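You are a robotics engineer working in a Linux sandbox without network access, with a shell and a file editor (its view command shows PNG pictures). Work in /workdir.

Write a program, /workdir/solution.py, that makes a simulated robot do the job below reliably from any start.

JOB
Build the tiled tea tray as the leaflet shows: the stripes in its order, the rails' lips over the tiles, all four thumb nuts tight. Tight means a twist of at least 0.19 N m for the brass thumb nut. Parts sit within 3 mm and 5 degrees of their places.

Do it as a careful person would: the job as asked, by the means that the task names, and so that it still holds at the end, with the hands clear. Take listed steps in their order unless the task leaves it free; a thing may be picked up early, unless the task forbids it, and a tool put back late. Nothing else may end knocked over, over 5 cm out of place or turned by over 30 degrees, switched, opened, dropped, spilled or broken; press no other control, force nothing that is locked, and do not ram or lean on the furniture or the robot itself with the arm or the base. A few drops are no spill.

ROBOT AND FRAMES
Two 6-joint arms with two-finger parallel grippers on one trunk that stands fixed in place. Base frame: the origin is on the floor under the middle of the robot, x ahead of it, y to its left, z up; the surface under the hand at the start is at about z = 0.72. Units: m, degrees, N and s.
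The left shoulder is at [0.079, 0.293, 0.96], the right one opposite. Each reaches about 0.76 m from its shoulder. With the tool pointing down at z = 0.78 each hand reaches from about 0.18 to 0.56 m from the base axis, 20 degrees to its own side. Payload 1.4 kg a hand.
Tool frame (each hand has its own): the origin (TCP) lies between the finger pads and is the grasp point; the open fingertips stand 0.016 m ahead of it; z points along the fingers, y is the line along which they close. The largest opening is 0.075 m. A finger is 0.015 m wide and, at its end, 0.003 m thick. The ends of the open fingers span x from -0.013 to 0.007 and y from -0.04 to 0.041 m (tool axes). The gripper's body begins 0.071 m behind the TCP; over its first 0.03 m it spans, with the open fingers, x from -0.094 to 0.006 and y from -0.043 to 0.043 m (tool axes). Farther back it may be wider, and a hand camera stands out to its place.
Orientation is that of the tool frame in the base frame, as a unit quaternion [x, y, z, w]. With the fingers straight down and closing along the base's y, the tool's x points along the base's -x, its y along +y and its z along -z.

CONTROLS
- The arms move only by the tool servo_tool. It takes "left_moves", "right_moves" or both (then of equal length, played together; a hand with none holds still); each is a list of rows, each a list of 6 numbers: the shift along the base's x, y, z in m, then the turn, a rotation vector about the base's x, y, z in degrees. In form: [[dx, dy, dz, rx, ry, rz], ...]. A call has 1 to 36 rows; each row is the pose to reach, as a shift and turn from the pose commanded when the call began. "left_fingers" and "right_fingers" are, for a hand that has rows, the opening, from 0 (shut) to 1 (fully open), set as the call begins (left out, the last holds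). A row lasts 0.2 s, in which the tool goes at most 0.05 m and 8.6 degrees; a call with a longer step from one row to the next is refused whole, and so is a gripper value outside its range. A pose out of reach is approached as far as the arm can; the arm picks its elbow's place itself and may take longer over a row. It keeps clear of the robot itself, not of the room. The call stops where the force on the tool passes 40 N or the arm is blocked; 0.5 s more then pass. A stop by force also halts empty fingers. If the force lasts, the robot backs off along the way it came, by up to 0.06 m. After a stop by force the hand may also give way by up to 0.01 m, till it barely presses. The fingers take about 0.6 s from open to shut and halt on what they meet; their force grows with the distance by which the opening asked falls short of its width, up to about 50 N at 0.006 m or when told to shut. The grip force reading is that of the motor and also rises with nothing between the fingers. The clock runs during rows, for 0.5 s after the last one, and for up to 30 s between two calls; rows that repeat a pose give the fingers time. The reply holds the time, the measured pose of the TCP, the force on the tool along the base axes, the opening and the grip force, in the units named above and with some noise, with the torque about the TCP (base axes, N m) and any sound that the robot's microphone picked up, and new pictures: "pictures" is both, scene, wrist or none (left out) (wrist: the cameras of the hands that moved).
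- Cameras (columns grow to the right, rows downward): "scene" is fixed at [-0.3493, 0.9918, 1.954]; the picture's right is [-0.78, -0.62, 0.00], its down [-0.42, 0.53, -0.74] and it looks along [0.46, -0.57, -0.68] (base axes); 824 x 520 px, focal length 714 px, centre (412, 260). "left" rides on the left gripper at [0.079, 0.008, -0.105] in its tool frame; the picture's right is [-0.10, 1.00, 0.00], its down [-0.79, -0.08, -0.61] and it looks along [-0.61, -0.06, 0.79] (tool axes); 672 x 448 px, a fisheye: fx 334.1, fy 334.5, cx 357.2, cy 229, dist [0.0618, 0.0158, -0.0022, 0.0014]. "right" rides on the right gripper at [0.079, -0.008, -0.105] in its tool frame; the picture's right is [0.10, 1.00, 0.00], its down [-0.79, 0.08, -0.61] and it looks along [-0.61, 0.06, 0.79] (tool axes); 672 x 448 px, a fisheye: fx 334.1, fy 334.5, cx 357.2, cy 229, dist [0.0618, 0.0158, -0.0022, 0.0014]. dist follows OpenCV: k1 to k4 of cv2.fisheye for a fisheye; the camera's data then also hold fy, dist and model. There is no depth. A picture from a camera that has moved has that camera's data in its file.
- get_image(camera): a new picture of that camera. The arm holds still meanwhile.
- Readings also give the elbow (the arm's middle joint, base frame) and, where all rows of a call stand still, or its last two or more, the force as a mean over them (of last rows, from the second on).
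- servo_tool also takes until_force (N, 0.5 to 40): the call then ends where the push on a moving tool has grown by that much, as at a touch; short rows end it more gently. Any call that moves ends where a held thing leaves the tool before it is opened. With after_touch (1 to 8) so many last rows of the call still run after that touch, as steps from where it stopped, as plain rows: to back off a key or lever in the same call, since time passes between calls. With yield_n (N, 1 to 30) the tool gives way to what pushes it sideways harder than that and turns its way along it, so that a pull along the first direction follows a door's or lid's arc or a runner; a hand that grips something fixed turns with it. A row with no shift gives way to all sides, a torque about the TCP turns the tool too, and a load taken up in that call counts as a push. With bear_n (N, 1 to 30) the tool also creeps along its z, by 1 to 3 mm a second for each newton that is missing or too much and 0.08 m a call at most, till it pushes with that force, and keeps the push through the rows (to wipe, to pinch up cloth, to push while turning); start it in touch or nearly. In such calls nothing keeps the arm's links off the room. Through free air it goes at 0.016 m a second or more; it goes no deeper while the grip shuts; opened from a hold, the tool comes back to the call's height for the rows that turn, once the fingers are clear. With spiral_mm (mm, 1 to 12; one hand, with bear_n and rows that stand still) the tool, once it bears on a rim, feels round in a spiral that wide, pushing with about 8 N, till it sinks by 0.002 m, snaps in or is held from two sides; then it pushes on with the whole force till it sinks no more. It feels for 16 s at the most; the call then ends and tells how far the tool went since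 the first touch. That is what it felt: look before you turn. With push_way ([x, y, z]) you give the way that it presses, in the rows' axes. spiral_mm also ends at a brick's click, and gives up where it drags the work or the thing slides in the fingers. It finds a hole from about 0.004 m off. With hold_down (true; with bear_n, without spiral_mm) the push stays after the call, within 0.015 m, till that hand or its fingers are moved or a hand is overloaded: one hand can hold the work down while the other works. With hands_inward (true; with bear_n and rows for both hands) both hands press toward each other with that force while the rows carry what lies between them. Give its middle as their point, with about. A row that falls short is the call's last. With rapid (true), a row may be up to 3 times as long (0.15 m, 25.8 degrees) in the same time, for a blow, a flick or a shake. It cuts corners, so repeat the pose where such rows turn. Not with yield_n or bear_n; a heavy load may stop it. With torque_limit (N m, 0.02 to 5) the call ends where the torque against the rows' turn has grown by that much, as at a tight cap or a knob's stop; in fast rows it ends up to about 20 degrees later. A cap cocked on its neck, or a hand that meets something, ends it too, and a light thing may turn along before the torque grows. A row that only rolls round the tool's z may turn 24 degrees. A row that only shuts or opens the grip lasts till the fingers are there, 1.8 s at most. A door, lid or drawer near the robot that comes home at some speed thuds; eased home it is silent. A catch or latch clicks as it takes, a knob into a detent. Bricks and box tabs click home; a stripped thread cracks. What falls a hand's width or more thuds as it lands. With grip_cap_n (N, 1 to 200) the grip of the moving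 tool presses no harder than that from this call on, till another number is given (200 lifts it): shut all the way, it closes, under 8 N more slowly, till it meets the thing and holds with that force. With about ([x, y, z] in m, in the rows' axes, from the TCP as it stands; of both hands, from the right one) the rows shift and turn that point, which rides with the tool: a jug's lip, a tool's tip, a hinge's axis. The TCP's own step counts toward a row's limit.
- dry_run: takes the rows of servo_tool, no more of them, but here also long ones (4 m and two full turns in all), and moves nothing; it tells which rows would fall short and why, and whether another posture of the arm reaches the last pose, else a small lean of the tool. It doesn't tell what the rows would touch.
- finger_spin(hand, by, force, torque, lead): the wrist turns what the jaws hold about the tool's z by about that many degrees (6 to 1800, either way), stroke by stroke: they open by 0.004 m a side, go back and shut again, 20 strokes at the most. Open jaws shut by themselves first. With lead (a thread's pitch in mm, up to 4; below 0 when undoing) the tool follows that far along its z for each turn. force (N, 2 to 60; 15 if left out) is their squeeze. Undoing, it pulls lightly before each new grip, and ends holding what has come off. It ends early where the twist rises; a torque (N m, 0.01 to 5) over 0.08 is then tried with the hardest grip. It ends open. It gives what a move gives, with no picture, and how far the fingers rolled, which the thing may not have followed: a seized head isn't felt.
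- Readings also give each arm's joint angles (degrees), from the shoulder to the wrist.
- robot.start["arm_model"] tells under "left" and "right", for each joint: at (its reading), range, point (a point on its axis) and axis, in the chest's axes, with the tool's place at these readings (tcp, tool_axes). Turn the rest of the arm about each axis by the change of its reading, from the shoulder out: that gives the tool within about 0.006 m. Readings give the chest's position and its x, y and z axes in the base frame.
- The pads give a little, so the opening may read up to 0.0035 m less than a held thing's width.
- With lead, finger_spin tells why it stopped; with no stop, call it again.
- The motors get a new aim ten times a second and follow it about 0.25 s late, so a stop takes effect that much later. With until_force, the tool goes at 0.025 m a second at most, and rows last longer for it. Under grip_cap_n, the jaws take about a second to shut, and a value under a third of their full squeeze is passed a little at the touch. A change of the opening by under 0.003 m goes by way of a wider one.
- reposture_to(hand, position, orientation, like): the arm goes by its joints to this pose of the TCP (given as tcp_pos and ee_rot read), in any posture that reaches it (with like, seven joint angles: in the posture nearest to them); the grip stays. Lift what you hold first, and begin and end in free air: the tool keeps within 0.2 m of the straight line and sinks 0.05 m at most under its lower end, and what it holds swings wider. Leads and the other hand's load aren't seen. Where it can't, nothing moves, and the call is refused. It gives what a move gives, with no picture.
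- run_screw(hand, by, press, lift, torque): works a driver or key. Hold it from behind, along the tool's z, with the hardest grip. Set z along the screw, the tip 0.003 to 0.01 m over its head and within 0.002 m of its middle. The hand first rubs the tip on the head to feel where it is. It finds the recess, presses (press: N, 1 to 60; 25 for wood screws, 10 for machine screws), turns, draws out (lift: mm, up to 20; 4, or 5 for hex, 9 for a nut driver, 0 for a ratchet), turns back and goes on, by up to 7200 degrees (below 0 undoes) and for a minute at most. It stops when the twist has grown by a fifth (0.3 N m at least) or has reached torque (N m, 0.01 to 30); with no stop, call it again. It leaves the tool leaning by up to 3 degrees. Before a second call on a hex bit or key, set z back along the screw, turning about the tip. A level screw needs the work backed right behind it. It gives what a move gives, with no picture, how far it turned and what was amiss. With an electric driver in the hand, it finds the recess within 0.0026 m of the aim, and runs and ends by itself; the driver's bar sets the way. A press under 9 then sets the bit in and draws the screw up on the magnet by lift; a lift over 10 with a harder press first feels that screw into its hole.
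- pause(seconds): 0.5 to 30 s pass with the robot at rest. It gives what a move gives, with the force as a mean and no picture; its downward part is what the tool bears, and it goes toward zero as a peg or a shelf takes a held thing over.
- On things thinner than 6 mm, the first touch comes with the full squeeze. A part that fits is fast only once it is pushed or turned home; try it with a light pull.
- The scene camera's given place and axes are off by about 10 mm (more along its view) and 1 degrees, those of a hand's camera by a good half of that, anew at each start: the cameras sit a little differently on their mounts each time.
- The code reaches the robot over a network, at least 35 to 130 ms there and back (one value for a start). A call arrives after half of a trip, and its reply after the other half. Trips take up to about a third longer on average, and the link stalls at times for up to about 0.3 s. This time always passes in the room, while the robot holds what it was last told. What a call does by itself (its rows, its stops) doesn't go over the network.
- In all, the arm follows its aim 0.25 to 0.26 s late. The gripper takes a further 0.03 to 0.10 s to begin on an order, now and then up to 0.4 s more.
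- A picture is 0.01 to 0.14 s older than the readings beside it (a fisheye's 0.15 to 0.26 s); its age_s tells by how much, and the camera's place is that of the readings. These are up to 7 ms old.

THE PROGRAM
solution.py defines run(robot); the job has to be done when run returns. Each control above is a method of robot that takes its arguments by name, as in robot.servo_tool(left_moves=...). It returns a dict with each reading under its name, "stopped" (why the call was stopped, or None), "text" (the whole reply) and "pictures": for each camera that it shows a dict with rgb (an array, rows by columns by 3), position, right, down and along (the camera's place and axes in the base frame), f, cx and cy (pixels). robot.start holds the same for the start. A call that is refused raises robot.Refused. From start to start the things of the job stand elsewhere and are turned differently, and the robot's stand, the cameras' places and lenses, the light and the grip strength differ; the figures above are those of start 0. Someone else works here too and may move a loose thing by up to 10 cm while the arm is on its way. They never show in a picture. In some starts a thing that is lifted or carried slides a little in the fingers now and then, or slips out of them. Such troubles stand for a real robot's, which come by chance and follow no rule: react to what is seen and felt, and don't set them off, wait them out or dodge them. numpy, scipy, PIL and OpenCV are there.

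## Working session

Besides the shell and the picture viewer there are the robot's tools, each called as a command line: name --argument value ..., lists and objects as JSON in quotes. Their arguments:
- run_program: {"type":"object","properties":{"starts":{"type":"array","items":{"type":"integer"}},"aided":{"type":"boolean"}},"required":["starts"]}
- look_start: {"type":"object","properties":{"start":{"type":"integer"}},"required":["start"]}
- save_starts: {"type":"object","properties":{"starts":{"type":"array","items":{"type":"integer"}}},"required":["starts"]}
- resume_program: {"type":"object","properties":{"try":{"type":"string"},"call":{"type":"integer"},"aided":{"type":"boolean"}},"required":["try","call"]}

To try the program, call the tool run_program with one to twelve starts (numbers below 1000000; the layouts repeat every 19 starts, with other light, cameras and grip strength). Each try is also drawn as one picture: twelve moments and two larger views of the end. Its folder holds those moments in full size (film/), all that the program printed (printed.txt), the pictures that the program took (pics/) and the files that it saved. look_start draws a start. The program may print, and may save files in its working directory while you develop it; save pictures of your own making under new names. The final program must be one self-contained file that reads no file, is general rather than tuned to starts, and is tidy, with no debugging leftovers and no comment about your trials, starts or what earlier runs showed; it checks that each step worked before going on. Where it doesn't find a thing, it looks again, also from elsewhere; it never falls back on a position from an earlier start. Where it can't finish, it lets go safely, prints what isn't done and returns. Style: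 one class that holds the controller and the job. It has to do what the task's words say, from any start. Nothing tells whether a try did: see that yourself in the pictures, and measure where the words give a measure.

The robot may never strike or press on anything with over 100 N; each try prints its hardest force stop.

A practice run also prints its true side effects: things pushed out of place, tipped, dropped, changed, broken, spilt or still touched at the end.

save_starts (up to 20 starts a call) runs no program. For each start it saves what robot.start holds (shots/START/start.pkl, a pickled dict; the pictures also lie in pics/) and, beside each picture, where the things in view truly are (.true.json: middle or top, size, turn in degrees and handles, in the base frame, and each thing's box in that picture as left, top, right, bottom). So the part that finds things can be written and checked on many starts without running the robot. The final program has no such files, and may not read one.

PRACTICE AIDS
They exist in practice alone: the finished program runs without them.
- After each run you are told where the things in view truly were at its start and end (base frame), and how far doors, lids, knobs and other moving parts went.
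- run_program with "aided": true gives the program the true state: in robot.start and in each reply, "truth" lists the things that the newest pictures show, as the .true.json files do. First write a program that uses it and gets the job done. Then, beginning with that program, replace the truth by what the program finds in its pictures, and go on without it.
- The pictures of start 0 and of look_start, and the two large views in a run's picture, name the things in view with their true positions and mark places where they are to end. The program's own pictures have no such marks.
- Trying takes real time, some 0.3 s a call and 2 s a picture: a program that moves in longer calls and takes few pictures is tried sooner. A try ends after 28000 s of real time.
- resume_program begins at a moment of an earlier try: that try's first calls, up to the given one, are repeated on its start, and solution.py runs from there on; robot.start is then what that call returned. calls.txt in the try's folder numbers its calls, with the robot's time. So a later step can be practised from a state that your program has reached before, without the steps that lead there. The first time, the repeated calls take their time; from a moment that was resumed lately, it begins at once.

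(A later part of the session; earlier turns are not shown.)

```bash
cd /workdir; cat src/a_geometry.py src/b_kit.py src/d_arm.py
```

```text
"""Builds the tiled tea tray: twelve tiles, two rails, two handle bars and four thumb nuts.

Parts are found and measured by fitting their outlines to the hand cameras' pictures.  The
arms' readings are corrected by a model that is fitted to pictures of the board at the start,
and again locally at every look.  Lengths are in m, angles in rad.
"""
import itertools
from types import SimpleNamespace as Record

import cv2
import numpy as np

MM, DEG = 0.001, np.pi / 180
TABLE = 0.72
SIDES = ('left', 'right')
UP = np.array([0.0, 0.0, 1.0])


# ---------------------------------------------------------------- poses (4 x 4 matrices)

def rigid(shift=(0, 0, 0), turn=(0, 0, 0)):
    pose = np.eye(4)
    pose[:3, :3] = cv2.Rodrigues(np.array(turn, float))[0]
    pose[:3, 3] = shift
    return pose


def flat_pose(x, y, z, yaw):
    return rigid((x, y, z), (0, 0, yaw))


def inverse(pose):
    out = np.eye(4)
    out[:3, :3] = pose[:3, :3].T
    out[:3, 3] = -pose[:3, :3].T @ pose[:3, 3]
    return out


def apply(pose, points):
    return np.asarray(points) @ pose[:3, :3].T + pose[:3, 3]


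def nudged(pose, step, pivot=None):
    """The pose shifted by step[:3] and turned by step[3:] about the pivot (its own origin)."""
    pivot = pose[:3, 3] if pivot is None else pivot
    motion = rigid(turn=step[3:])
    motion[:3, 3] = pivot + step[:3] - motion[:3, :3] @ pivot
    return motion @ pose


def difference(goal, pose, pivot=None):
    """The step with which nudged() takes the pose to the goal."""
    pivot, motion = pose[:3, 3] if pivot is None else pivot, goal @ inverse(pose)
    return np.r_[apply(motion, pivot) - pivot, cv2.Rodrigues(motion[:3, :3])[0].ravel()]


def raised(pose, height):
    return rigid(height * UP) @ pose


def yaw_of(pose):
    return np.arctan2(pose[1, 0], pose[0, 0])


def wrap(angle, period=2 * np.pi):
    return (angle + period / 2) % period - period / 2


def norm(vectors):
    return np.linalg.norm(vectors, axis=-1)


def unit(vectors):
    return vectors / np.maximum(norm(vectors), 1e-12)[..., None]


def without(things, *unwanted):
    return [thing for thing in things if not any(thing is other for other in unwanted)]


def frame(axes, origin):
    """A pose from three roughly orthogonal axes."""
    u, _, vt = np.linalg.svd(np.array(axes, float).T)
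    pose = rigid(origin)
    pose[:3, :3] = u @ vt
    return pose


def quaternion_pose(position, quaternion):
    vector, w = np.array(quaternion[:3], float), quaternion[3]
    return rigid(position, unit(vector) * 2 * np.arctan2(norm(vector), w))


# ---------------------------------------------------------------- the kit
# A part's frame has its origin in the middle of its underside, x along its length and z up.
# Colours are log brightness, pink against green and blue against yellow, relative to the table's wood.

COLOURS = {'walnut': (-0.75, 0.17, -0.02), 'mat': (-0.62, -0.24, 0.11), 'brass': (-0.5, -0.43, -0.9),
           'white': (0.33, 0.04, 0.20), 'beige': (0.08, 0.01, -0.05), 'grey': (-0.02, 0.05, 0.26),
           'black': (-1.05, 0.06, 0.20)}
WIDTHS = {'white': 0.030, 'beige': 0.030, 'grey': 0.016, 'black': 0.016}
STRIPES = ('white', 'grey', 'white', 'black', 'beige', 'black',
           'white', 'grey', 'beige', 'grey', 'white', 'black')  # the leaflet's, left to right
KIT = [('tile', colour) for colour in STRIPES] + [('rail', None)] * 2 + [('bar', None)] * 2 + [('nut', None)] * 4
TILE_LENGTH, TILE_HEIGHT = 0.140, 0.010
POCKET, FLOOR, FRAME_TOP = 0.282, 0.010, 0.013
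STUD_U, STUD_V, STUD_TOP, STUD_RADIUS = 0.153, 0.0825, 0.052, 0.0025
STUDS = [(u * STUD_U, v * STUD_V) for u in (-1, 1) for v in (-1, 1)]
RAIL_HEIGHT, BAR_HEIGHT = 0.014, 0.012
NUT_RADIUS, NUT_HEIGHT, NUT_RIM, NUT_BOSS = 0.0128, 0.014, 0.009, 0.007  # the boss, below the rim, by its radius
NUT_MIDDLE = NUT_HEIGHT - NUT_RIM / 2
MAT_HEIGHT = 0.008
HOLES = {'rail': (-STUD_U, STUD_U), 'bar': (-STUD_V, STUD_V), 'nut': (0.0,)}
CATCH = {'rail': 0.0018, 'bar': 0.0023, 'nut': 0.0013}  # how far off a hole still finds a stud's pointed tip


def polygon(corners, z, drop, colour, group=0):
    """Samples along a face's outline, given anticlockwise, with a wall of that drop below it.

    A row is: point (3), outward normal (3), drop, colour (3), group.  Sides along x are in
    the given group, sides along y in the next; negative groups are faint edges."""
    corners, rows = np.array(corners, float), []
    for a, b, wall in zip(corners, np.roll(corners, -1, 0), np.broadcast_to(drop, len(corners))):
        length, way = norm(b - a), unit(b - a)
        if length > 0.008:
            for s in np.linspace(0.0025, length - 0.0025, int(max(5, length / 0.008))):
                rows.append([*(a + s * way), z, way[1], -way[0], 0, wall, *COLOURS[colour],
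                             group + (abs(way[1]) > 0.7)])
    return np.array(rows)


def rectangle(half_x, half_y, y=0.0):
    return [(-half_x, y - half_y), (half_x, y - half_y), (half_x, y + half_y), (-half_x, y + half_y)]


def circle(x, y, z, radius, drop, colour, group, count=10):
    """Samples on a rim, as polygon() gives them; a negative radius makes it a hole."""
    return np.array([[x + radius * np.cos(a), y + radius * np.sin(a), z, np.cos(a), np.sin(a), 0,
                      drop, *COLOURS[colour], group] for a in np.arange(count) * 2 * np.pi / count])


def box(half_x, half_y, low, high, x=0.0, y=0.0):
    return [(x - half_x, y - half_y, low), (x + half_x, y + half_y, high)]


def make_part(kind, colour=None, pose=None):
    """A part of the kit, with its outline (for seeing) and its boxes (for hiding and touching).
    Its play is by how many mm its pose may be off."""
    if kind == 'tile':
        size = (TILE_LENGTH, WIDTHS[colour], TILE_HEIGHT)
        outline = [polygon(rectangle(size[0] / 2, size[1] / 2), size[2], size[2], colour)]
        boxes = [box(size[0] / 2, size[1] / 2, 0, size[2])]
    elif kind == 'rail':
        size, end, lip, side = (0.330, 0.023, RAIL_HEIGHT), 0.165, 0.141, 0.0115
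        corners = [(-end, -side), (end, -side), (end, side), (lip, side), (lip, side + 0.005),
                   (-lip, side + 0.005), (-lip, side), (-end, side)]
        drops = np.where(np.arange(8) == 4, 0.006, RAIL_HEIGHT)
        outline = [polygon(corners, RAIL_HEIGHT, drops, 'walnut')]
        outline += [circle(x, 0, RAIL_HEIGHT, -0.00355, 0, 'walnut', 2) for x in (-STUD_U, STUD_U)]
        boxes = [box(end, side, 0, RAIL_HEIGHT), box(lip, 0.0025, 0.008, RAIL_HEIGHT, y=side + 0.0025)]
    elif kind == 'bar':
        size = (0.188, 0.023, BAR_HEIGHT)
        outline = [polygon(rectangle(0.094, 0.0115), BAR_HEIGHT, BAR_HEIGHT, 'walnut')]
        outline += [circle(x, 0, BAR_HEIGHT, -0.0039, 0, 'walnut', 2) for x in (-STUD_V, STUD_V)]
        boxes = [box(0.094, 0.0115, 0, BAR_HEIGHT), box(0.045, 0.004, 0.033, 0.041)]
        boxes += [box(0.004, 0.004, BAR_HEIGHT, 0.041, x=x) for x in (-0.042, 0.042)]
    elif kind == 'nut':
        size = (2 * NUT_RADIUS, 2 * NUT_RADIUS, NUT_HEIGHT)
        outline = [circle(0, 0, NUT_HEIGHT, NUT_RADIUS, NUT_RIM, 'brass', 0, 24),
                   circle(0, 0, NUT_HEIGHT, -0.0029, 0, 'brass', 1, 8)]
        boxes = [box(x * NUT_RADIUS, y * NUT_RADIUS, 0, NUT_HEIGHT) for x, y in ((0.9, 0.42), (0.42, 0.9), (0.7, 0.7))]
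    else:
        size = (0.330, 0.188, FRAME_TOP)
        outline = [polygon(rectangle(0.165, 0.094), FRAME_TOP, FRAME_TOP, 'walnut'),
                   polygon(rectangle(0.035, 0.009, y=-0.056), FLOOR + 0.0002, 0, 'white', 2),
                   polygon(rectangle(0.141, 0.071)[::-1], FRAME_TOP, FRAME_TOP - FLOOR, 'walnut', -2)]
        outline += [circle(x, y, STUD_TOP, STUD_RADIUS, 0, 'brass', -1, 12) for x, y in STUDS]
        boxes = [box(0.165, 0.094, 0, FLOOR)]
        boxes += [box(0.165, 0.0115, 0, FRAME_TOP, y=y) for y in (-STUD_V, STUD_V)]
        boxes += [box(0.012, 0.094, 0, FRAME_TOP, x=x) for x in (-STUD_U, STUD_U)]
        boxes += [box(STUD_RADIUS, STUD_RADIUS, FLOOR, STUD_TOP, x, y) for x, y in STUDS]
    return Record(kind=kind, colour=colour, size=np.array(size), outline=np.vstack(outline),
                  boxes=np.array(boxes), pose=pose, place=None, merit=0.0,
                  play=0.0 if kind == 'board' else 1.5)


def stripe_place(index):
    """A tile's pose on the board; the pocket's slack is shared between the gaps and the two ends."""
    widths = [WIDTHS[colour] for colour in STRIPES]
    u = sum(widths[:index]) + widths[index] / 2 - sum(widths) / 2 + (index - 5.5) * 0.35 * MM
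    return flat_pose(u, 0, FLOOR, np.pi / 2)

# ---------------------------------------------------------------- the arms
# Joints: azimuth, shoulder, elbow, wrist pitch, wrist lean and roll.  All of this takes stacks.

DOWN = np.diag([-1.0, 1.0, -1.0, 1.0])
SHOULDER_OUT, UPPER_ARM, FOREARM, ELBOW_STRAIGHT = 0.020, 0.264, 0.2522, 13.75 * DEG
WRIST, HAND, TCP_ASIDE = 0.0739, 0.1665, 0.0442
JOINT_LOW = np.array([-120, -12, 27, -60, -60, -113]) * DEG
JOINT_HIGH = np.array([120, 105, 152, 82, 60, 113]) * DEG
ELBOW_EASY = 40 * DEG  # with a straighter elbow, the hand sags for some seconds after a move
# Spread of an arm's errors: joint offsets, wrist sag, pose of its foot and of its tool, arm sag.
ARM_ERRORS = np.r_[np.full(6, 3.5 * DEG), 0.5 * DEG, 0.3 * DEG, np.full(3, 0.01), np.full(3, 0.6 * DEG),
                   np.full(3, 0.002), np.full(3, 0.4 * DEG), np.full(2, 0.6 * DEG)]


def about(axis, angle):
    angle = np.asarray(angle, float)
    pose = np.tile(np.eye(4), angle.shape + (1, 1))
    i, j = (axis + 1) % 3, (axis + 2) % 3
    pose[..., i, i] = pose[..., j, j] = np.cos(angle)
    pose[..., j, i], pose[..., i, j] = np.sin(angle), -np.sin(angle)
    return pose


def tool_pose(position, yaw=0.0, tilt=0.0, lean=0.0):
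    """Fingers down; tilt points them away from the camera, lean to one side."""
    return rigid(position) @ about(2, yaw) @ about(0, lean) @ about(1, -tilt) @ DOWN


def forward(joints):
    """The tool's pose in the frame of the arm's foot."""
    azimuth, shoulder, elbow, pitch, lean, roll = np.moveaxis(joints, -1, 0)
    return (about(2, azimuth) @ rigid((SHOULDER_OUT, 0, 0)) @ about(1, shoulder) @ rigid((0, 0, UPPER_ARM))
            @ about(1, elbow - ELBOW_STRAIGHT) @ rigid((0, 0, FOREARM)) @ about(1, pitch + ELBOW_STRAIGHT - np.pi)
            @ rigid((0, 0, -WRIST)) @ about(0, lean) @ about(2, roll) @ rigid((-TCP_ASIDE, 0, -HAND)) @ DOWN)


def backward(pose):
    """The joints for a tool pose.  Out of reach, the elbow goes on past straight."""
    wrist = pose[..., :3, 3] - TCP_ASIDE * pose[..., :3, 0] - HAND * pose[..., :3, 2]
    azimuth = np.arctan2(wrist[..., 1], wrist[..., 0])
    turn = about(2, -azimuth) @ pose @ DOWN
    slant = np.arctan2(turn[..., 0, 2], turn[..., 2, 2])
    out = norm(wrist[..., :2]) + WRIST * np.sin(slant) - SHOULDER_OUT
    up = wrist[..., 2] + WRIST * np.cos(slant)
    cosine = (out ** 2 + up ** 2 - UPPER_ARM ** 2 - FOREARM ** 2) / (2 * UPPER_ARM * FOREARM)
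    bend = np.arccos(np.clip(cosine, -1, 1)) - 3 * np.maximum(cosine - 1, 0)
    shoulder = np.arctan2(out, up) - np.arctan2(FOREARM * np.sin(bend), UPPER_ARM + FOREARM * np.cos(bend))
    elbow = bend + ELBOW_STRAIGHT
    return np.stack([azimuth, shoulder, elbow, slant + np.pi - shoulder - elbow,
                     -np.arcsin(np.clip(turn[..., 1, 2], -1, 1)), np.arctan2(turn[..., 1, 0], turn[..., 1, 1])], -1)


def joint_offsets(errors, joints):
    offsets = np.zeros_like(joints) + errors[:6]
    upper, fore = np.sin(joints[..., 1]), np.sin(joints[..., 1:3].sum(-1) - ELBOW_STRAIGHT)
    hand = np.sin(joints[..., 1:4].sum(-1))
    offsets[..., 1] += errors[20] * (upper + 0.6 * fore + 0.15 * hand - 1)
    offsets[..., 2] += errors[21] * (fore + 0.25 * hand - 1)
    offsets[..., 3] += errors[6] * hand
    offsets[..., 4] -= errors[7] * np.sin(joints[..., 4])
    return offsets


def true_tool(foot, errors, read):
    """Where the tool truly is when it reads like that."""
    joints = backward(inverse(foot) @ read)
    return (foot @ rigid(errors[8:11], errors[11:14]) @ forward(joints + joint_offsets(errors, joints))
            @ rigid(errors[14:17], errors[17:20]))


def joints_for(foot, errors, tool):
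    """The joints, as read and as they truly are, that put the tool there."""
    joints = backward(inverse(foot @ rigid(errors[8:11], errors[11:14])) @ tool
                      @ inverse(rigid(errors[14:17], errors[17:20])))
    return joints - joint_offsets(errors, joints), joints


def joint_room(joints):
    """The least distance of any joint from its limit; negative beyond it."""
    return np.minimum(joints - JOINT_LOW, JOINT_HIGH - joints).min(-1)


def stand_room(foot, read):
    """How far the gripper and its camera stay from the box round the robot's stand, which no arm enters."""
    x, y, z = np.moveaxis(read[..., :3, :] @ np.array([(-0.037, 0, -0.057, 1), (0.086, 0, -0.133, 1)]).T, -2, 0)
    beyond = np.maximum(np.stack([x - 0.142, np.abs(y) - 0.417, z - foot[2, 3] + 0.106], -1), 0)
    return (norm(beyond) - (0.09, 0.035)).min(-1)


def path_between(start, goal, pace):
    """Poses for the rows of a move, in the foot's frame.  The wrist swings round the foot, so that
    the way stays within reach, and a level load stays level."""
    def numbers(pose):
        wrist = pose[:3, 3] - TCP_ASIDE * pose[:3, 0] - HAND * pose[:3, 2]
        azimuth = np.arctan2(wrist[1], wrist[0])
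        turn = about(2, -azimuth) @ pose @ DOWN
        return np.array([azimuth, norm(wrist[:2]), pose[2, 3], np.arctan2(-turn[0, 1], turn[1, 1]),
                         np.arctan2(turn[2, 0], turn[2, 2]), np.arcsin(turn[2, 1])])

    def pose_at(share):
        azimuth, radius, height, yaw, tilt, lean = first + share * (last - first)
        pose = tool_pose((0, 0, 0), azimuth + yaw, tilt, lean)
        pose[:3, 3] = radius * about(2, azimuth)[:3, 0] + TCP_ASIDE * pose[:3, 0] + HAND * pose[:3, 2]
        pose[2, 3] = height
        drawn_in = np.tile(pose, (100, 1, 1))
        drawn_in[:, :3, 3] -= np.outer(0.002 * np.arange(100), about(2, azimuth)[:3, 0])
        joints = backward(drawn_in)
        joints = joints[np.argmax(joints[:, 2] > JOINT_LOW[2] - 7 * DEG)]
        pose = forward(np.clip(joints, JOINT_LOW - 7 * DEG, JOINT_HIGH + 4 * DEG))
        return raised(pose, height - pose[2, 3])

    first, last = numbers(start), numbers(goal)
    count = 6
    for margin in (1.0, 1.1, 1.1):
        poses = [pose_at(share) for share in np.linspace(0, 1, count + 1)]
        steps = np.array([difference(b, a) for a, b in zip(poses, poses[1:])])
        longest = max(norm(steps[:, :3]).max() / 0.044, norm(steps[:, 3:]).max() / (7.5 * DEG), 1e-6) / pace
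        if margin > 1 and longest < margin:
            break
        count = int(np.ceil(count * longest))
    return [pose_at((index + 1) / count) for index in range(count)]
```

```bash
cd /workdir; cat src/f_controller.py
```

```text
ATTEMPTS, MOST_STROKES = 10, 36
TIGHT, TWIST_MARGIN = 0.19, 0.11  # N m; the margin is for the joints' friction in the reading


class TrayBuilder:
    """The controller of both arms, and the job.  A step that goes wrong raises RuntimeError."""

    def __init__(self, robot):
        self.robot, self.arms, self.workers = robot, {}, []
        self.board, self.parts, self.mats, self.clutter = None, [], [], []
        self.lost, self.ghosts = None, []  # what is to be found again; parts as they were wrongly thought to lie
        for side, way in zip(SIDES, (1, -1)):
            picture = robot.start['pictures'][side]
            arm = Record(side=side, way=way, foot=rigid((0.06, 0.3 * way, robot.start['chest position'][2])),
                         errors=np.zeros(len(ARM_ERRORS)), fix=np.eye(4), sure_fix=np.eye(4),
                         wood=wood_colour(picture), held=None, grip=None, parked=False)
            self.take_readings(arm, robot.start)
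            arm.command, arm.mount = arm.read, inverse(arm.read) @ camera_pose(picture)
            self.arms[side] = arm

    # ------------------------------------------------------------ moving

    def take_readings(self, arm, reply):
        arm.read = quaternion_pose(reply[f'{arm.side}_tcp_pos'], reply[f'{arm.side}_ee_rot'])
        arm.gap, arm.force = reply[f'{arm.side}_finger_gap'], np.array(reply[f'{arm.side}_force'])

    def tool(self, arm):
        """Where the tool truly is."""
        return arm.fix @ true_tool(arm.foot, arm.errors, arm.read)

    def reading_for(self, arm, tool):
        return arm.foot @ forward(joints_for(arm.foot, arm.errors, inverse(arm.fix) @ tool)[0])

    def read_point(self, arm, point):
        """Where a point near the tool is, in the terms of the arm's readings."""
        return apply(arm.read @ inverse(self.tool(arm)), point)

    def postures(self, arm, tools):
        """The joints for these tool poses, as read and as they act: an arm whose wrist is truly
        pitched inward reaches less far, as if its elbow were straighter."""
        read, true = joints_for(arm.foot, arm.errors, tools)
        true[..., 2] -= np.clip(3 * (arm.errors[3] - DEG), 0, 9 * DEG)
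        return read, true

    def room(self, arm, tools):
        """How far, as an angle, the arm stays from its limits at these tool poses."""
        read, true = self.postures(arm, tools)
        return np.min([joint_room(read), joint_room(true), (stand_room(arm.foot, arm.foot @ forward(read)) - 0.003) / 0.07], 0)

    def stretch(self, arm, tools):
        """By how much the elbow is straighter than is easy at these tool poses."""
        return np.maximum(ELBOW_EASY - np.minimum(*self.postures(arm, tools))[..., 2], 0)

    def servo(self, arm, commands, gap=None, picture=False, may_stop=False, **options):
        """Plays commanded poses, in as many calls as they need."""
        if gap is not None:
            options[f'{arm.side}_fingers'] = float(np.clip(gap / 0.075, 0, 1))
        while commands:
            steps = [difference(pose, arm.command) for pose in commands[:36]]
            count = next((i for i, step in enumerate(steps) if norm(step[3:]) > 172 * DEG), len(steps))
            options[f'{arm.side}_moves'] = [(step / np.repeat([1, DEG], 3)).tolist() for step in steps[:count]]
            if picture and count == len(commands):
                options['pictures'] = 'wrist'
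            reply = self.robot.servo_tool(**options)
            self.take_readings(arm, reply)
            arm.command, commands = commands[count - 1], commands[count:]
            lag = difference(arm.read, arm.command)
            if reply['stopped'] or 'out of reach' in reply['text'] and (norm(lag[:3]) > 0.012 or norm(lag[3:]) > 4 * DEG):
                arm.command = arm.read
            if arm.held:
                arm.held.pose = self.tool(arm) @ arm.grip
            dbg_servo(self, arm, reply)  #dbg
            if reply['stopped']:
                if may_stop:
                    break
                raise RuntimeError(f'the {arm.side} hand was stopped')
        return reply

    def move(self, arm, *goals, pace=1.0, rest=1, **options):
        """Takes the tool through true poses, resting so many rows at the last, and wherever it must settle."""
        commands, to_foot = [arm.command], inverse(arm.foot)
        before = self.stretch(arm, true_tool(arm.foot, arm.errors, arm.command))
        for goal in goals:
            if self.room(arm, inverse(arm.fix) @ goal) < -6 * DEG:
                raise RuntimeError(f'a place is out of the {arm.side} hand\'s reach')
            rows = path_between(to_foot @ commands[-1], to_foot @ self.reading_for(arm, goal), pace)
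            stretch = self.stretch(arm, inverse(arm.fix) @ goal)
            settling, before = int(np.clip(2 * (stretch - before), 0, stretch) / DEG), stretch
            commands += [arm.foot @ row for row in rows + rows[-1:] * (1 + settling)]
        arm.parked = arm.parked and not goals
        commands = commands[1:-1] + commands[-1:] * rest
        return self.servo(arm, commands, **options)

    def correct(self, arm, goal, **options):
        """Adds to the command most of what the tool still lacks of the goal, against the joints' friction."""
        step = 0.8 * difference(goal, self.tool(arm))
        step /= max(1, norm(step[:3]) / 0.02, norm(step[3:]) / (4 * DEG))
        return self.servo(arm, [nudged(arm.command, step)] * 2, **options)

    def safe_height(self, arm):
        """The height of the TCP at which the hand and its load pass over everything."""
        tops = [apply(thing.pose, thing.boxes[:, 1])[:, 2].max() for thing in self.things() if thing is not arm.held]
        return max(tops, default=TABLE + 0.1) + TIP + (0.028 if arm.held else 0.02)

    def lifted(self, arm, pose, height):
        """The pose raised to that height, and drawn in so far that the arm is no more stretched than before."""
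        allowed = self.stretch(arm, inverse(arm.fix) @ pose) + 2 * DEG
        pose = raised(pose, max(height - pose[2, 3], 0))
        inward = unit(np.r_[arm.foot[:2, 3] - pose[:2, 3], 0])
        options = np.array([rigid(inward * distance) @ pose for distance in np.arange(0, 0.15, 0.001)])
        tools = inverse(arm.fix) @ options
        return options[np.argmax((self.room(arm, tools) > -2 * DEG) & (self.stretch(arm, tools) < allowed))]

    def travel(self, arm, goal, **options):
        """Goes up, across and down to the goal, with the other arm out of the way.  An unusual lag
        there is allowed for from then on."""
        for other in self.arms.values():
            if other is not arm:
                self.park(other)
        here, height = self.tool(arm), self.safe_height(arm)
        if norm(difference(goal, here)[:2]) > 0.08:
            arm.fix = np.eye(4)
            here = self.tool(arm)
        above = self.lifted(arm, goal, height + self.stretch(arm, goal) * MM / DEG)
        reply = self.move(arm, self.lifted(arm, here, height), above, goal, **options)
        lag, usual = difference(arm.read, arm.command), np.repeat([1.5 * MM, 0.4 * DEG], 3)
        arm.command = nudged(arm.command, 0.8 * (lag - np.clip(lag, -usual, usual)))
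        return reply

    def park(self, arm):
        if not arm.parked:
            azimuth, height = arm.way * 42 * DEG, TABLE + 0.23
            place = arm.foot[:3, 3] + 0.27 * about(2, azimuth)[:3, 0]
            here = self.tool(arm)
            self.move(arm, self.lifted(arm, here, self.safe_height(arm)),
                      tool_pose((*(arm.foot[:2, 3] + (0.27, 0)), height), 0, 10 * DEG),
                      tool_pose((*place[:2], height), azimuth, 10 * DEG))
            arm.parked = True

    def distance(self, arm, pose):
        return norm(pose[:2, 3] - arm.foot[:2, 3])

    def nearest_arm(self, pose):
        return min(self.workers, key=lambda arm: self.distance(arm, pose))

    def remoteness(self, part):
        return self.distance(self.nearest_arm(part.pose), part.pose)

    def things(self):
        return [self.board, *self.parts] if self.board else []

    # ------------------------------------------------------------ surveying

    def viewpoint(self, arm, target, yaw, tilt, distance):
        """A tool pose from which the camera sees the target, turned by yaw from the arm's heading."""
        outward = unit(np.r_[target[:2] - arm.foot[:2, 3], 0])
        for back in np.r_[np.arange(0, 0.3, 0.01), -np.arange(0, 0.3, 0.01)]:
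            pose = tool_pose((0, 0, 0), np.arctan2(outward[1], outward[0]) + yaw, tilt)
            sight = pose[:3, :3] @ (-np.sin(17 * DEG), 0, np.cos(17 * DEG))
            pose[:3, 3] = target - distance * sight - pose[:3, :3] @ arm.mount[:3, 3] - back * outward
            pose[2, 3] = max(pose[2, 3], self.safe_height(arm) + 0.02)
            margin = 3 * DEG if arm.errors.any() else 9 * DEG
            if (self.room(arm, pose) > margin and self.postures(arm, pose)[1][2] > ELBOW_EASY + margin
                    and self.distance(arm, pose) > 0.17):
                return pose
        return None

    def view_of(self, arm, reply):
        tool = self.tool(arm)
        view = make_view(reply['pictures'][arm.side], tool @ arm.mount, arm.wood)
        mask_hand(view, tool, arm.gap)
        return view

    def sight_board(self):
        """Finds the board roughly: in the first pictures, else in new ones from other places."""
        pictures = self.robot.start['pictures']
        views = [make_view(pictures['scene'], camera_pose(pictures['scene']), wood_colour(pictures['scene']))]
        views += [self.view_of(arm, self.robot.start) for arm in self.arms.values()]
        for side, y in (('right', -0.1), ('left', 0.1), ('right', -0.4), ('left', 0.4), (None, None)):
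            pose = find_board(views, flat_pose(0.42, 0, 0, 0), (0.33, 0.75))
            if pose is not None:
                self.board = make_part('board', pose=pose)
                return
            if side:
                arm = self.arms[side]
                goal = self.viewpoint(arm, np.array([0.42, y, TABLE]), 0, 10 * DEG, 0.34)
                views = [self.view_of(arm, self.travel(arm, goal, rest=3, picture=True))]
        raise RuntimeError('the board is not to be seen')

    def photograph(self, arm, targets, gap):
        """Pictures of (place on the board's plane, yaw, tilt, distance), each with its readings."""
        shots = []
        for place, yaw, tilt, distance in targets:
            goal = self.viewpoint(arm, apply(self.board.pose, (*place, 0)), yaw * DEG, tilt * DEG, distance)
            if goal is not None:
                reply = self.travel(arm, goal, rest=3, gap=gap, picture=True)
                shots.append(Record(arm=arm, read=arm.read, gap=arm.gap, weight=None,
                                    picture=reply['pictures'][arm.side]))
        return shots

    def develop(self, shot):
        arm = shot.arm
        tool = true_tool(arm.foot, arm.errors, shot.read)
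        view = make_view(shot.picture, tool @ arm.mount, arm.wood)
        mask_hand(view, tool, shot.gap)
        return view

    def calibrate(self, arm, sightings):
        """Measures where the arm's camera sits and how its readings err, on pictures of the board."""
        shots = self.photograph(arm, [((0, 0), arm.way * yaw, tilt, distance) for yaw, tilt, distance in (
            (0, 10, 0.34), (50, 15, 0.31), (90, 8, 0.28), (20, 32, 0.31), (-10, 3, 0.25), (-45, 12, 0.29),
            (-85, 25, 0.29))], 0.075)
        arm.wood = np.median([wood_colour(shot.picture) for shot in shots], 0)
        mean = dict(shots[0].picture, rgb=np.mean([shot.picture['rgb'] for shot in shots], 0, np.float32))
        arm.mount, share = fit_mount(make_view(mean, arm.mount, arm.wood), np.mean([shot.gap for shot in shots]))
        dbg('mount', arm.side, share)  #dbg
        for spread in (1.0, 0.3, 1.5):
            self.sight(shots, sightings, spread)
        return sum(shot.weight is not None for shot in shots) >= 4 and share > 0.5

    def sight(self, shots, sightings, spread):
        """Adds those shots to the sightings in which the board can be made out."""
        for shot in shots:
            if shot.weight is None:
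                view = self.develop(shot)
                weight, clear = lock_on_board(view, self.board, spread * freedom_of(25, 25, 25, 4, 4, 4))
                dbg('lock', shot.arm.side, clear)  #dbg
                if clear > 0.6:
                    shot.on_board, shot.weight = inverse(self.board.pose) @ view.pose, weight
                    sightings.append(shot)
                    self.fit_errors(sightings)

    def fit_errors(self, sightings):
        """Fits both arms' errors and the board's place to the cameras' poses as seen on the board."""
        size, origin = len(ARM_ERRORS), self.board.pose
        scatter = np.diag(np.repeat([0.6 * MM, 0.15 * DEG], 3) ** 2)

        def board_at(x):
            return nudged(origin, np.r_[x[-3:-1], 0, 0, 0, x[-1]])

        def misfit(x, shot):
            errors = x[:size] if shot.arm.side == 'left' else x[size:-3]
            return difference(board_at(x) @ shot.on_board, true_tool(shot.arm.foot, errors, shot.read) @ shot.arm.mount)

        x = np.r_[self.arms['left'].errors, self.arms['right'].errors, 0, 0, 0]
        spread = np.r_[ARM_ERRORS, ARM_ERRORS, 0.05, 0.05, 0.2]
        for shot in sightings:
            if len(sightings) < 4 or not hasattr(shot, 'slopes'):
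                base = misfit(x, shot)
                shot.slopes = np.array([base - misfit(x + step, shot) for step in 1e-5 * np.eye(len(x))]).T / 1e-5
        for _ in range(3):
            information, pull = np.diag(spread ** -2), -x / spread ** 2
            for shot in sightings:
                weight, off = np.linalg.inv(np.linalg.inv(shot.weight) + scatter), misfit(x, shot)
                weight /= np.sqrt(1 + off @ weight @ off / 25)
                information += shot.slopes.T @ weight @ shot.slopes
                pull += shot.slopes.T @ weight @ off
            x = x + np.linalg.solve(information, pull)
        self.arms['left'].errors, self.arms['right'].errors, self.board.pose = x[:size], x[size:-3], board_at(x)
        dbg_fit(np.array([misfit(x, shot) for shot in sightings]))  #dbg

    def survey(self):
        """Calibrates the arms on the board, then finds the mats and the kit's parts around it."""
        self.sight_board()
        self.workers = [arm for arm in self.arms.values() if self.distance(arm, self.board.pose) < 0.68]
        sightings, shots = [], []
        for arm in reversed(self.workers):
            if not self.calibrate(arm, sightings) and not self.calibrate(arm, sightings):
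                raise RuntimeError(f'the {arm.side} camera does not make out the board')
            for side in (-arm.way,) if len(self.workers) > 1 else (1, -1):
                shots += self.photograph(arm, [((side * u, v), side * yaw, 12, 0.29) for u, v, yaw in (
                    (0.10, 0.22, -25), (0.30, 0.20, 30), (0.40, 0.08, -30), (0.36, -0.06, 20), (0.27, -0.08, -20),
                    (0.22, -0.02, 50))], 0)
        dbg_save(self, 'shots', sightings, shots)  #dbg
        self.take_stock(sightings, shots)

    def take_stock(self, sightings, shots):
        """Finds the mats and the parts in the survey's pictures.  The first finds serve to align the
        views, doubtful parts are then found anew, and the calibration is refined."""
        board, everything = self.board, sightings + shots
        self.sight(shots, sightings, 0.3)
        views = [self.develop(shot) for shot in everything]
        for shot, view in zip(everything, views):
            if shot.weight is not None:
                view.pose = board.pose @ shot.on_board
        for index in range(3):
            plan = plan_view(views, board.pose @ rigid((0, 0.11, 0)), (0.64, 0.31))
            self.mats = find_mats(plan)
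            for part in self.parts:
                part.merit = clearness(best_views(views, part.pose[:3, 3]), part, [])
            self.parts = [part for part in self.parts if part.merit > 0.68]
            self.parts += find_parts(views, plan, self.missing(), self.things(), self.mats)
            if index < 2:
                weights = align_views(views, board, self.parts)
            dbg('stock', len(self.parts), 'missing', self.missing())  #dbg
        self.clutter, to_board = find_clutter(plan, board, self.things() + self.mats), inverse(board.pose)
        for shot, view, weight in zip(everything, views, weights):
            shot.on_board, shot.weight = to_board @ view.pose, weight
        self.fit_errors(everything)
        for thing in self.parts + self.mats + self.clutter:
            thing.pose = board.pose @ to_board @ thing.pose
        for part in self.parts:
            settle_part(part, self.others(part))
        return views, plan  #dbg

    def missing(self):
        names = list(KIT)
        for part in self.parts:
            names.remove((part.kind, part.colour))
        return names
```

```bash
cd /workdir; cat src/g_handling.py
```

```text
    # ------------------------------------------------------------ looking

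    def others(self, *parts):
        """Everything that the hand could meet, apart from those parts."""
        return without(self.things() + self.mats + self.clutter, *parts, *(arm.held for arm in self.arms.values()))

    def over_board(self, pose, margin=0.0):
        return (np.abs(apply(inverse(self.board.pose), pose[:3, 3])[:2]) < self.board.size[:2] / 2 + margin).all()

    def look(self, arm, reply=None, focus=None, at_board=None, firm=False):
        """Corrects the tool's pose on a picture, and measures the held part and the parts nearby.
        The focus is a part that may lie a few millimetres off; its merit is noted.  A firm look
        keeps close to the last one that wasn't, as it must where the hand's load hides much."""
        reply = reply or self.move(arm, rest=2, picture=True)
        old = self.tool(arm)  #dbg
        arm.fix = arm.sure_fix if firm else np.eye(4)
        view, tool = self.view_of(arm, reply), self.tool(arm)
        if arm.held:
            self.fit_held(arm, view)
            mask_part(view, arm.held)
        if at_board is None:
            at_board = firm or self.over_board(focus.pose if focus else tool, 0.01)
        pivot = np.r_[tool[:2, 3], TABLE + 0.02]
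        around = [thing for thing in without(self.things(), arm.held)
                  if norm(thing.pose[:3, 3] - pivot) < 0.2 + thing.size[0] / 2 + (thing is self.board)]
        near = [thing for thing in around if self.over_board(thing.pose) == at_board]
        anchors = [thing for thing in near if thing.play < 0.5 or not at_board]
        freedom = freedom_of(1, 1, 0.4, 0.12, 0.12, 0.15) if firm else freedom_of(2, 2, 1.2, 0.3, 0.3, 0.4)
        camera = movable(view, freedom, pivot)
        share = register(view, anchors, around, freedom, pivot, 8 if firm else 12)
        if firm and share is not None and share < 0.42:
            dbg('firm look fails', share)  #dbg
            return self.look(arm, at_board=True)
        if at_board and not firm and share is not None:
            self.follow_board(view, camera[3], share, anchors, around, pivot)
        if focus:
            focus.merit = fit_loose([view], focus, self.others(focus), without(around, focus), 2.0, 12)
            settle_part(focus, self.others(focus))
        unsure = [part for part in near if part.play > 0]
        free = [movable(part, part_freedom(part)) for part in unsure]
        polish([view], near, [camera, *free], without(around, *near), (2.0, 1.3, 1.0))
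        for part, _, _, before in free:
            if part is not focus and (part.play < 0.5 or clearness([view], part, without(around, part)) < 0.5):
                part.pose = before
        arm.fix = view.pose @ inverse(true_tool(arm.foot, arm.errors, arm.read) @ arm.mount)
        arm.sure_fix = arm.sure_fix if firm else arm.fix
        if arm.held:
            arm.held.pose = self.tool(arm) @ arm.grip
        dbg_look(self, arm, view, old, focus, around, share, firm)  #dbg
        return view

    def follow_board(self, view, expected, share, anchors, around, pivot):
        """A view that is farther from its expected pose than the arm errs means that the board has slid."""
        random = np.random.default_rng(0)
        for _ in range(8):
            if share < 0.54:
                start = nudged(expected, freedom_of(5, 5, 2, 0.5, 0.5, 1) @ random.normal(size=6), pivot)
                wide = Record(**dict(vars(view), pose=start))
                register(wide, anchors, around, freedom_of(6, 6, 2, 0.5, 0.5, 2), pivot, 30)
                better = register(wide, anchors, around, freedom_of(2, 2, 2, 0.6, 0.6, 0.6), pivot, 6) or 0.0
                dbg('wide register', share, better)  #dbg
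                if better > max(share + 0.08, 0.45):
                    view.pose, share = wide.pose, better
        if share < 0.38:
            self.lost = self.board
            raise RuntimeError('the board is not where it was')
        step = difference(expected, view.pose, pivot) * (1, 1, 0, 0, 0, 1)
        if share > 0.5 and (norm(step[:2]) > 0.004 or abs(step[5]) > DEG):
            dbg('board slid', mmdeg(step))  #dbg
            slide = nudged(np.eye(4), 0.8 * step, pivot)
            view.pose = slide @ view.pose
            self.shift_board(slide)

    def shift_board(self, motion):
        """Notes that the board has moved, with all that lies on it."""
        for thing in [thing for thing in self.things() if self.over_board(thing.pose)]:
            thing.pose = motion @ thing.pose

    def fit_held(self, arm, view):
        """Measures how the held part sits in the fingers: as it was gripped, or else as it has slid."""
        part, tool = arm.held, self.tool(arm)
        pivot, turns, tries = apply(tool, (0, 0, TIP - 0.003)), part.kind != 'nut', []
        for grip, slide, swing, reach in ((arm.first_grip, 1.2, 1.0, 9), (arm.grip, 5.0, 5.0, 24)):
            part.pose = tool @ grip
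            shift_to_edges([view], part, [], freedom_of(slide, 0.3, 0.4 * slide, 0, swing, 0.4 * turns, axes=part.pose), reach, pivot)
            freedom = freedom_of(1.2, 0.3, 0.5, 0.2, 0.8, 0.4 * turns, axes=part.pose)
            polish([view], [part], [movable(part, freedom, pivot)])
            tries.append((clearness([view], part, []) - 0.08 * len(tries), part.pose))
            if tries[0][0] > 0.65:
                break
        part.merit, part.pose = max(tries, key=lambda attempt: attempt[0])
        arm.grip = inverse(tool) @ part.pose

    # ------------------------------------------------------------ planning

    def strain(self, arm, part, pose, grips, opening=None, turns=None):
        """What each grip costs the arm on the part at that pose (infinite where it can't be had), and
        the best turn of the part for it.  With an opening, the hand must also stay clear of things."""
        turns = symmetries(part) if turns is None else turns
        tools = pose @ turns[:, None] @ grips
        room = np.minimum(self.room(arm, tools), self.room(arm, raised(tools, HOVER)) + 3 * DEG)
        roll = self.postures(arm, tools)[0][..., 5]
        costs = np.maximum(1 - room / (12 * DEG), 0) * 2 + (roll / 2) ** 2 + (self.stretch(arm, tools) / (8 * DEG)) ** 2
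        costs[room < 1.5 * DEG] = np.inf
        if opening is not None:
            open_to = np.isfinite(costs)
            costs[open_to] += np.where(hand_clear(tools[open_to], opening, self.others(part)), 0, np.inf)
        return costs.min(0), turns[costs.argmin(0)]

    def carries(self, arm, part, start, goal, grips, careful=True):
        """The cheapest way for the arm to take the part from one pose to another, or None."""
        opening = grip_width(part) + 2 * PLAY if careful else None
        costs, turns = self.strain(arm, part, start, grips.poses, opening)
        good = np.flatnonzero(np.isfinite(costs))
        if not len(good):
            return None
        more, last = self.strain(arm, part, goal, grips.ends[good], opening and opening - PLAY)
        total = grips.costs[good] + costs[good] + more
        best = total.argmin()
        if np.isinf(total[best]):
            return None
        return Record(arm=arm, cost=total[best], turn=turns[good[best]], last=last[best],
                      grip=grips.poses[good[best]], hold=grips.holds[good[best]])

    def cheapest(self, part, start, goal, grips, careful=True):
        plans = [self.carries(arm, part, start, goal, grips, careful) for arm in self.workers]
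        return min(filter(None, plans), key=lambda plan: plan.cost, default=None)

    def staging_spots(self, part):
        """Level poses on the board where the part may be put down for a new grip."""
        things, spots = self.others(part), []
        yaws = (0,) if part.kind == 'nut' else np.arange(0, 2 * np.pi / len(symmetries(part)), 15 * DEG)
        for u, v, yaw in itertools.product(np.arange(-0.1, 0.11, 0.025), (-0.035, 0, 0.035), yaws):
            spot = level_spot(part, *apply(self.board.pose, (u, v, 0))[:2], yaw_of(self.board.pose) + yaw, things)
            if spot is not None and spot[2, 3] < TABLE + FLOOR + TILE_HEIGHT + 0.002:
                spots.append(spot)
        return spots

    def plan_carry(self, part, goal):
        """The next carry on the part's way to the goal: there at once, or to a spot for a new grip."""
        grips = grips_on(part)
        square = some_grips(grips, grips.square)
        if part.kind == 'tile':
            square.ends = np.array([dip(pose) @ pose for pose in square.poses])
        direct = None if leans(part) else self.cheapest(part, part.pose, goal, square)
        if direct:
            direct.spot = None
            if direct.cost < 4.5:
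                return direct
        opening = grip_width(part) + 2 * PLAY
        costs = np.min([self.strain(arm, part, part.pose, grips.poses, opening)[0] for arm in self.workers], 0) + grips.costs
        order = np.argsort(costs)[:min(np.isfinite(costs).sum(), 80)]
        if not len(order):
            return None
        first, routes = some_grips(grips, order), []
        for spot in self.staging_spots(part):
            legs = [self.cheapest(part, part.pose, spot, first, False), self.cheapest(part, spot, goal, square, False)]
            if all(legs):
                routes.append((legs[0].cost + legs[1].cost + 6 * norm((spot - self.board.pose)[:2, 3]), spot))
        for cost, spot in sorted(routes, key=lambda route: route[0])[:20]:
            if direct and direct.cost < cost + 2.5:
                break
            plan = self.cheapest(part, part.pose, spot, first)
            if plan and self.cheapest(part, spot, goal, square):
                plan.spot = spot
                return plan
        return direct

    # ------------------------------------------------------------ picking and putting

    def hover(self, part, plan):
        """Brings the open hand over the part and measures it.  Tells whether the plan still holds."""
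        before, goal = part.pose, raised(part.pose @ plan.turn @ plan.grip, HOVER)
        self.look(plan.arm, self.travel(plan.arm, goal, gap=grip_width(part) + 2 * PLAY, rest=3, picture=True), part)
        if part.merit < 0.35:
            self.lost = part
            raise RuntimeError(f'the {part.kind} is not where it was')
        step = difference(part.pose, before)
        return norm(step[:3]) < 0.007 and norm(step[3:]) < 8 * DEG

    def pick(self, part, plan):
        """Grips the part below the hand as planned, and lifts it clear."""
        arm, width, grasp = plan.arm, grip_width(part), part.pose @ plan.turn @ plan.grip
        self.move(arm, raised(grasp, 0.012), grasp, pace=0.4, rest=2)
        for _ in range(3):
            step = difference(grasp, self.tool(arm))
            if norm(step[:2]) < 0.0015 and abs(step[2]) < 0.0006:
                break
            self.correct(arm, grasp)
        self.move(arm, gap=0, rest=3)
        dbg('gripped', name_of(part), 'gap', arm.gap / MM, 'of', width / MM)  #dbg
        if not width - 0.004 < arm.gap < width + 0.012:
            self.lost = part
            raise RuntimeError(f'the fingers missed the {part.kind}')
        planned = inverse(plan.turn @ plan.grip)
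        slip = difference(inverse(self.tool(arm)) @ part.pose, planned) * (1, 0, 1, 0, 1, 0)
        arm.first_grip = nudged(inverse(plan.turn @ plan.hold), slip)
        arm.held, arm.grip, arm.picked_at, part.place, part.play = part, arm.first_grip, self.tool(arm), None, 1.5
        self.move(arm, raised(self.tool(arm), 0.015), pace=0.25)

    def offer(self, arm, place, height=0.0):
        """The tool's pose that holds the part so high over a place on the board."""
        return raised(self.board.pose @ place @ inverse(arm.grip), height)

    def miss(self, part, place, height=0.0):
        """How far a part is from so high over its place: shifts and turns along its own axes."""
        return difference(inverse(raised(self.board.pose @ place, height)) @ part.pose, np.eye(4))

    def bring(self, arm, place, height):
        """Carries the held part to so high over the place, and looks."""
        self.look(arm, self.travel(arm, self.offer(arm, place, height), rest=3, picture=True), at_board=True)
        if arm.held.merit < 0.25:
            raise RuntimeError(f'the {arm.held.kind} sits askew in the fingers')

    def hold_at(self, arm, place, height, pace=0.3):
        """Takes the held part a short way, to so high over the place, and looks."""
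        self.look(arm, self.move(arm, self.offer(arm, place, height), pace=pace, rest=3, picture=True), firm=True)

    def line_up(self, arm, place, height, tolerances, tries=6):
        """Brings the held part from nearly to just so high over the place.  Tells whether it comes
        within about the tolerances (mm along, across and up)."""
        lever = arm.held.size[0] / 2 * (arm.held.kind != 'nut')
        for index in range(tries + 1):
            off = np.abs(self.miss(arm.held, place, height))
            dbg('line_up', mmdeg(self.miss(arm.held, place, height)))  #dbg
            if (off[:3] + lever * np.array([0, 0.7 * off[5], 0.5 * off[4]]) < np.multiply(tolerances, MM + index * MM / 7)).all():
                return True
            if index == tries or index > 1 and norm(difference(arm.read, arm.command)[:2]) > 0.009:
                return False
            self.look(arm, self.correct(arm, self.offer(arm, place, height), picture=True), firm=True)

    def release(self, arm, place, play=PLAY, rise=HOVER):
        """Lets go over the place, lifts the hand and measures where the part has come to lie."""
        part, arm.held = arm.held, None
        self.move(arm, gap=grip_width(part) + 2 * play, rest=2)
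        part.pose = flat_pose(*part.pose[:2, 3], TABLE + place[2, 3], yaw_of(part.pose))
        here = self.tool(arm)
        reply = self.move(arm, raised(here, 0.008), self.lifted(arm, here, here[2, 3] + rise), pace=0.5, rest=3, picture=True)
        self.look(arm, reply, part, at_board=True)

    def stage(self, arm, place):
        """Lays the held part down on the board; it is let go a little higher if its pose is in doubt."""
        self.look(arm, self.travel(arm, self.offer(arm, place, 0.018), rest=3, picture=True), at_board=True)
        doubt = arm.held.kind == 'nut' or arm.held.merit < 0.3 or self.room(arm, self.offer(arm, place)) < 0
        if doubt:
            arm.grip = arm.first_grip
        self.move(arm, self.offer(arm, place, 0.003 if doubt else 0.0005), pace=0.2, rest=2, may_stop=True)
        self.release(arm, place)

    def advance(self, part, place, height):
        """One step toward holding the part so high over its place on the board.  If it is the last,
        returns the arm and the place, turned as the part will lie."""
        plan = self.plan_carry(part, raised(self.board.pose @ place, height))
        if plan and self.hover(part, plan):
            dbg_plan(part, plan)  #dbg
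            turn = plan.last @ inverse(plan.turn)
            self.pick(part, plan)
            if plan.spot is None:
                return plan.arm, place @ turn
            self.stage(plan.arm, inverse(self.board.pose) @ plan.spot @ turn)
        elif not plan and not self.rake(part):
            around = apply(part.pose, footprint(part, 0.035))
            in_the_way = [other for other in self.parts if other.place is None and other.kind == part.kind
                          and self.remoteness(other) < self.remoteness(part) and ground_height(around, [other]).max() > TABLE]
            if not in_the_way:
                self.lost = part
                raise RuntimeError(f'the {part.kind} is out of reach')
            holding = self.advance(in_the_way[0], place, height)
            if holding:
                self.put_aside(holding[0])
        return None

    def fetch(self, name, place, height=0.0):
        """Gets a part of that kind and colour into a hand, as advance() tells it."""
        for _ in range(10):
            holding = self.advance(self.choose(*name), place, height)
            if holding:
                return holding
        raise RuntimeError(f'no grip on the {name[0]} serves')

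    # ------------------------------------------------------------ pushing

    def ease(self, part, pose, grips):
        """How far from its limits an arm stays in the best grip that it has room for on the part there."""
        tools = (pose @ symmetries(part)[:, None] @ grips).reshape(-1, 4, 4)
        room = np.max([self.room(arm, tools) for arm in self.workers], 0)
        best = np.argsort(-room)[:150]
        clear = hand_clear(tools[best], grip_width(part) + 2 * PLAY, self.others(part))
        return min(room[best[clear]].max(initial=-np.pi), 20 * DEG)

    def rake(self, part):
        """Makes the first of one or two pushes after which the part can be gripped, if there are such."""
        grips, things = grips_on(part).poses, self.others(part)
        needed = max(self.ease(part, part.pose, grips), 0) + 2 * DEG
        firsts = [push for push in pushes_on(part, part.pose, things) if self.plan_push(part, *push.stroke)]
        for routes in (([first] for first in firsts),
                       ([first, second] for first in firsts for second in pushes_on(part, first.pose, things))):
            rated = [(self.ease(part, route[-1].pose, grips) - sum(0.5 * push.stroke[2] for push in route), route)
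                     for route in routes]
            for merit, route in sorted(rated, key=lambda pair: -pair[0]):
                if merit > needed and self.plan_push(part, *route[-1].stroke):
                    dbg('RAKE', name_of(part), where(part.pose), 'ease', merit / DEG, *[where(push.pose) for push in route])  #dbg
                    self.push(part, *route[0].stroke)
                    part.pose = route[0].pose
                    self.find_again(part)
                    return True
        return False

    def plan_push(self, part, point, way, distance, tip_height):
        """The cheapest arm and tool pose with which to push the part from that point, or None."""
        poses, costs = push_poses(part, point, way, tip_height)
        path = [rigid(way * along + UP * up) for along, up in ((-PLAY, 0), (distance, 0), (distance / 2, 0), (-PLAY, 0.016))]
        plans = []
        for arm in self.workers:
            room = np.min([self.room(arm, shift @ poses) for shift in path], 0)
            total = np.where(room > DEG, costs + 2 * np.maximum(1 - room / (12 * DEG), 0), np.inf)
            good = np.argsort(total)[:min(40, np.isfinite(total).sum())]
            for shift in path[:3]:
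                good = good[hand_clear(shift @ poses[good], 0.0, self.others(part))]
            plans += [Record(arm=arm, pose=poses[index], cost=total[index]) for index in good[:1]]
        return min(plans, key=lambda plan: plan.cost, default=None)

    def push(self, part, point, way, distance, tip_height):
        """Pushes a part with the shut fingers; the point is on its upper edge."""
        plan = self.plan_push(part, point, way, distance, tip_height)
        if plan is None:
            raise RuntimeError(f'the fingers can not get at the {part.kind}')
        arm, seen = plan.arm, part.pose
        dbg('PUSH', name_of(part), arm.side, point * 1000, way, distance / MM, 'cost', plan.cost)  #dbg

        def at(along, up=0.0):
            moved = (apply(part.pose @ inverse(seen), point) - point) * (1, 1, 0)
            return rigid(moved + way * along + UP * up) @ plan.pose

        self.look(arm, self.travel(arm, at(-PLAY, 0.016), gap=0, rest=3, picture=True), part)
        self.move(arm, at(-PLAY), pace=0.25, rest=2)
        self.correct(arm, at(-PLAY))
        self.move(arm, at(distance), pace=0.15, rest=2)
        for _ in range(3):
            if difference(at(distance), self.tool(arm))[:3] @ way > MM:
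                self.correct(arm, at(distance))
        self.move(arm, at(distance - 0.004), at(distance - 0.006, 0.016), pace=0.3)
```

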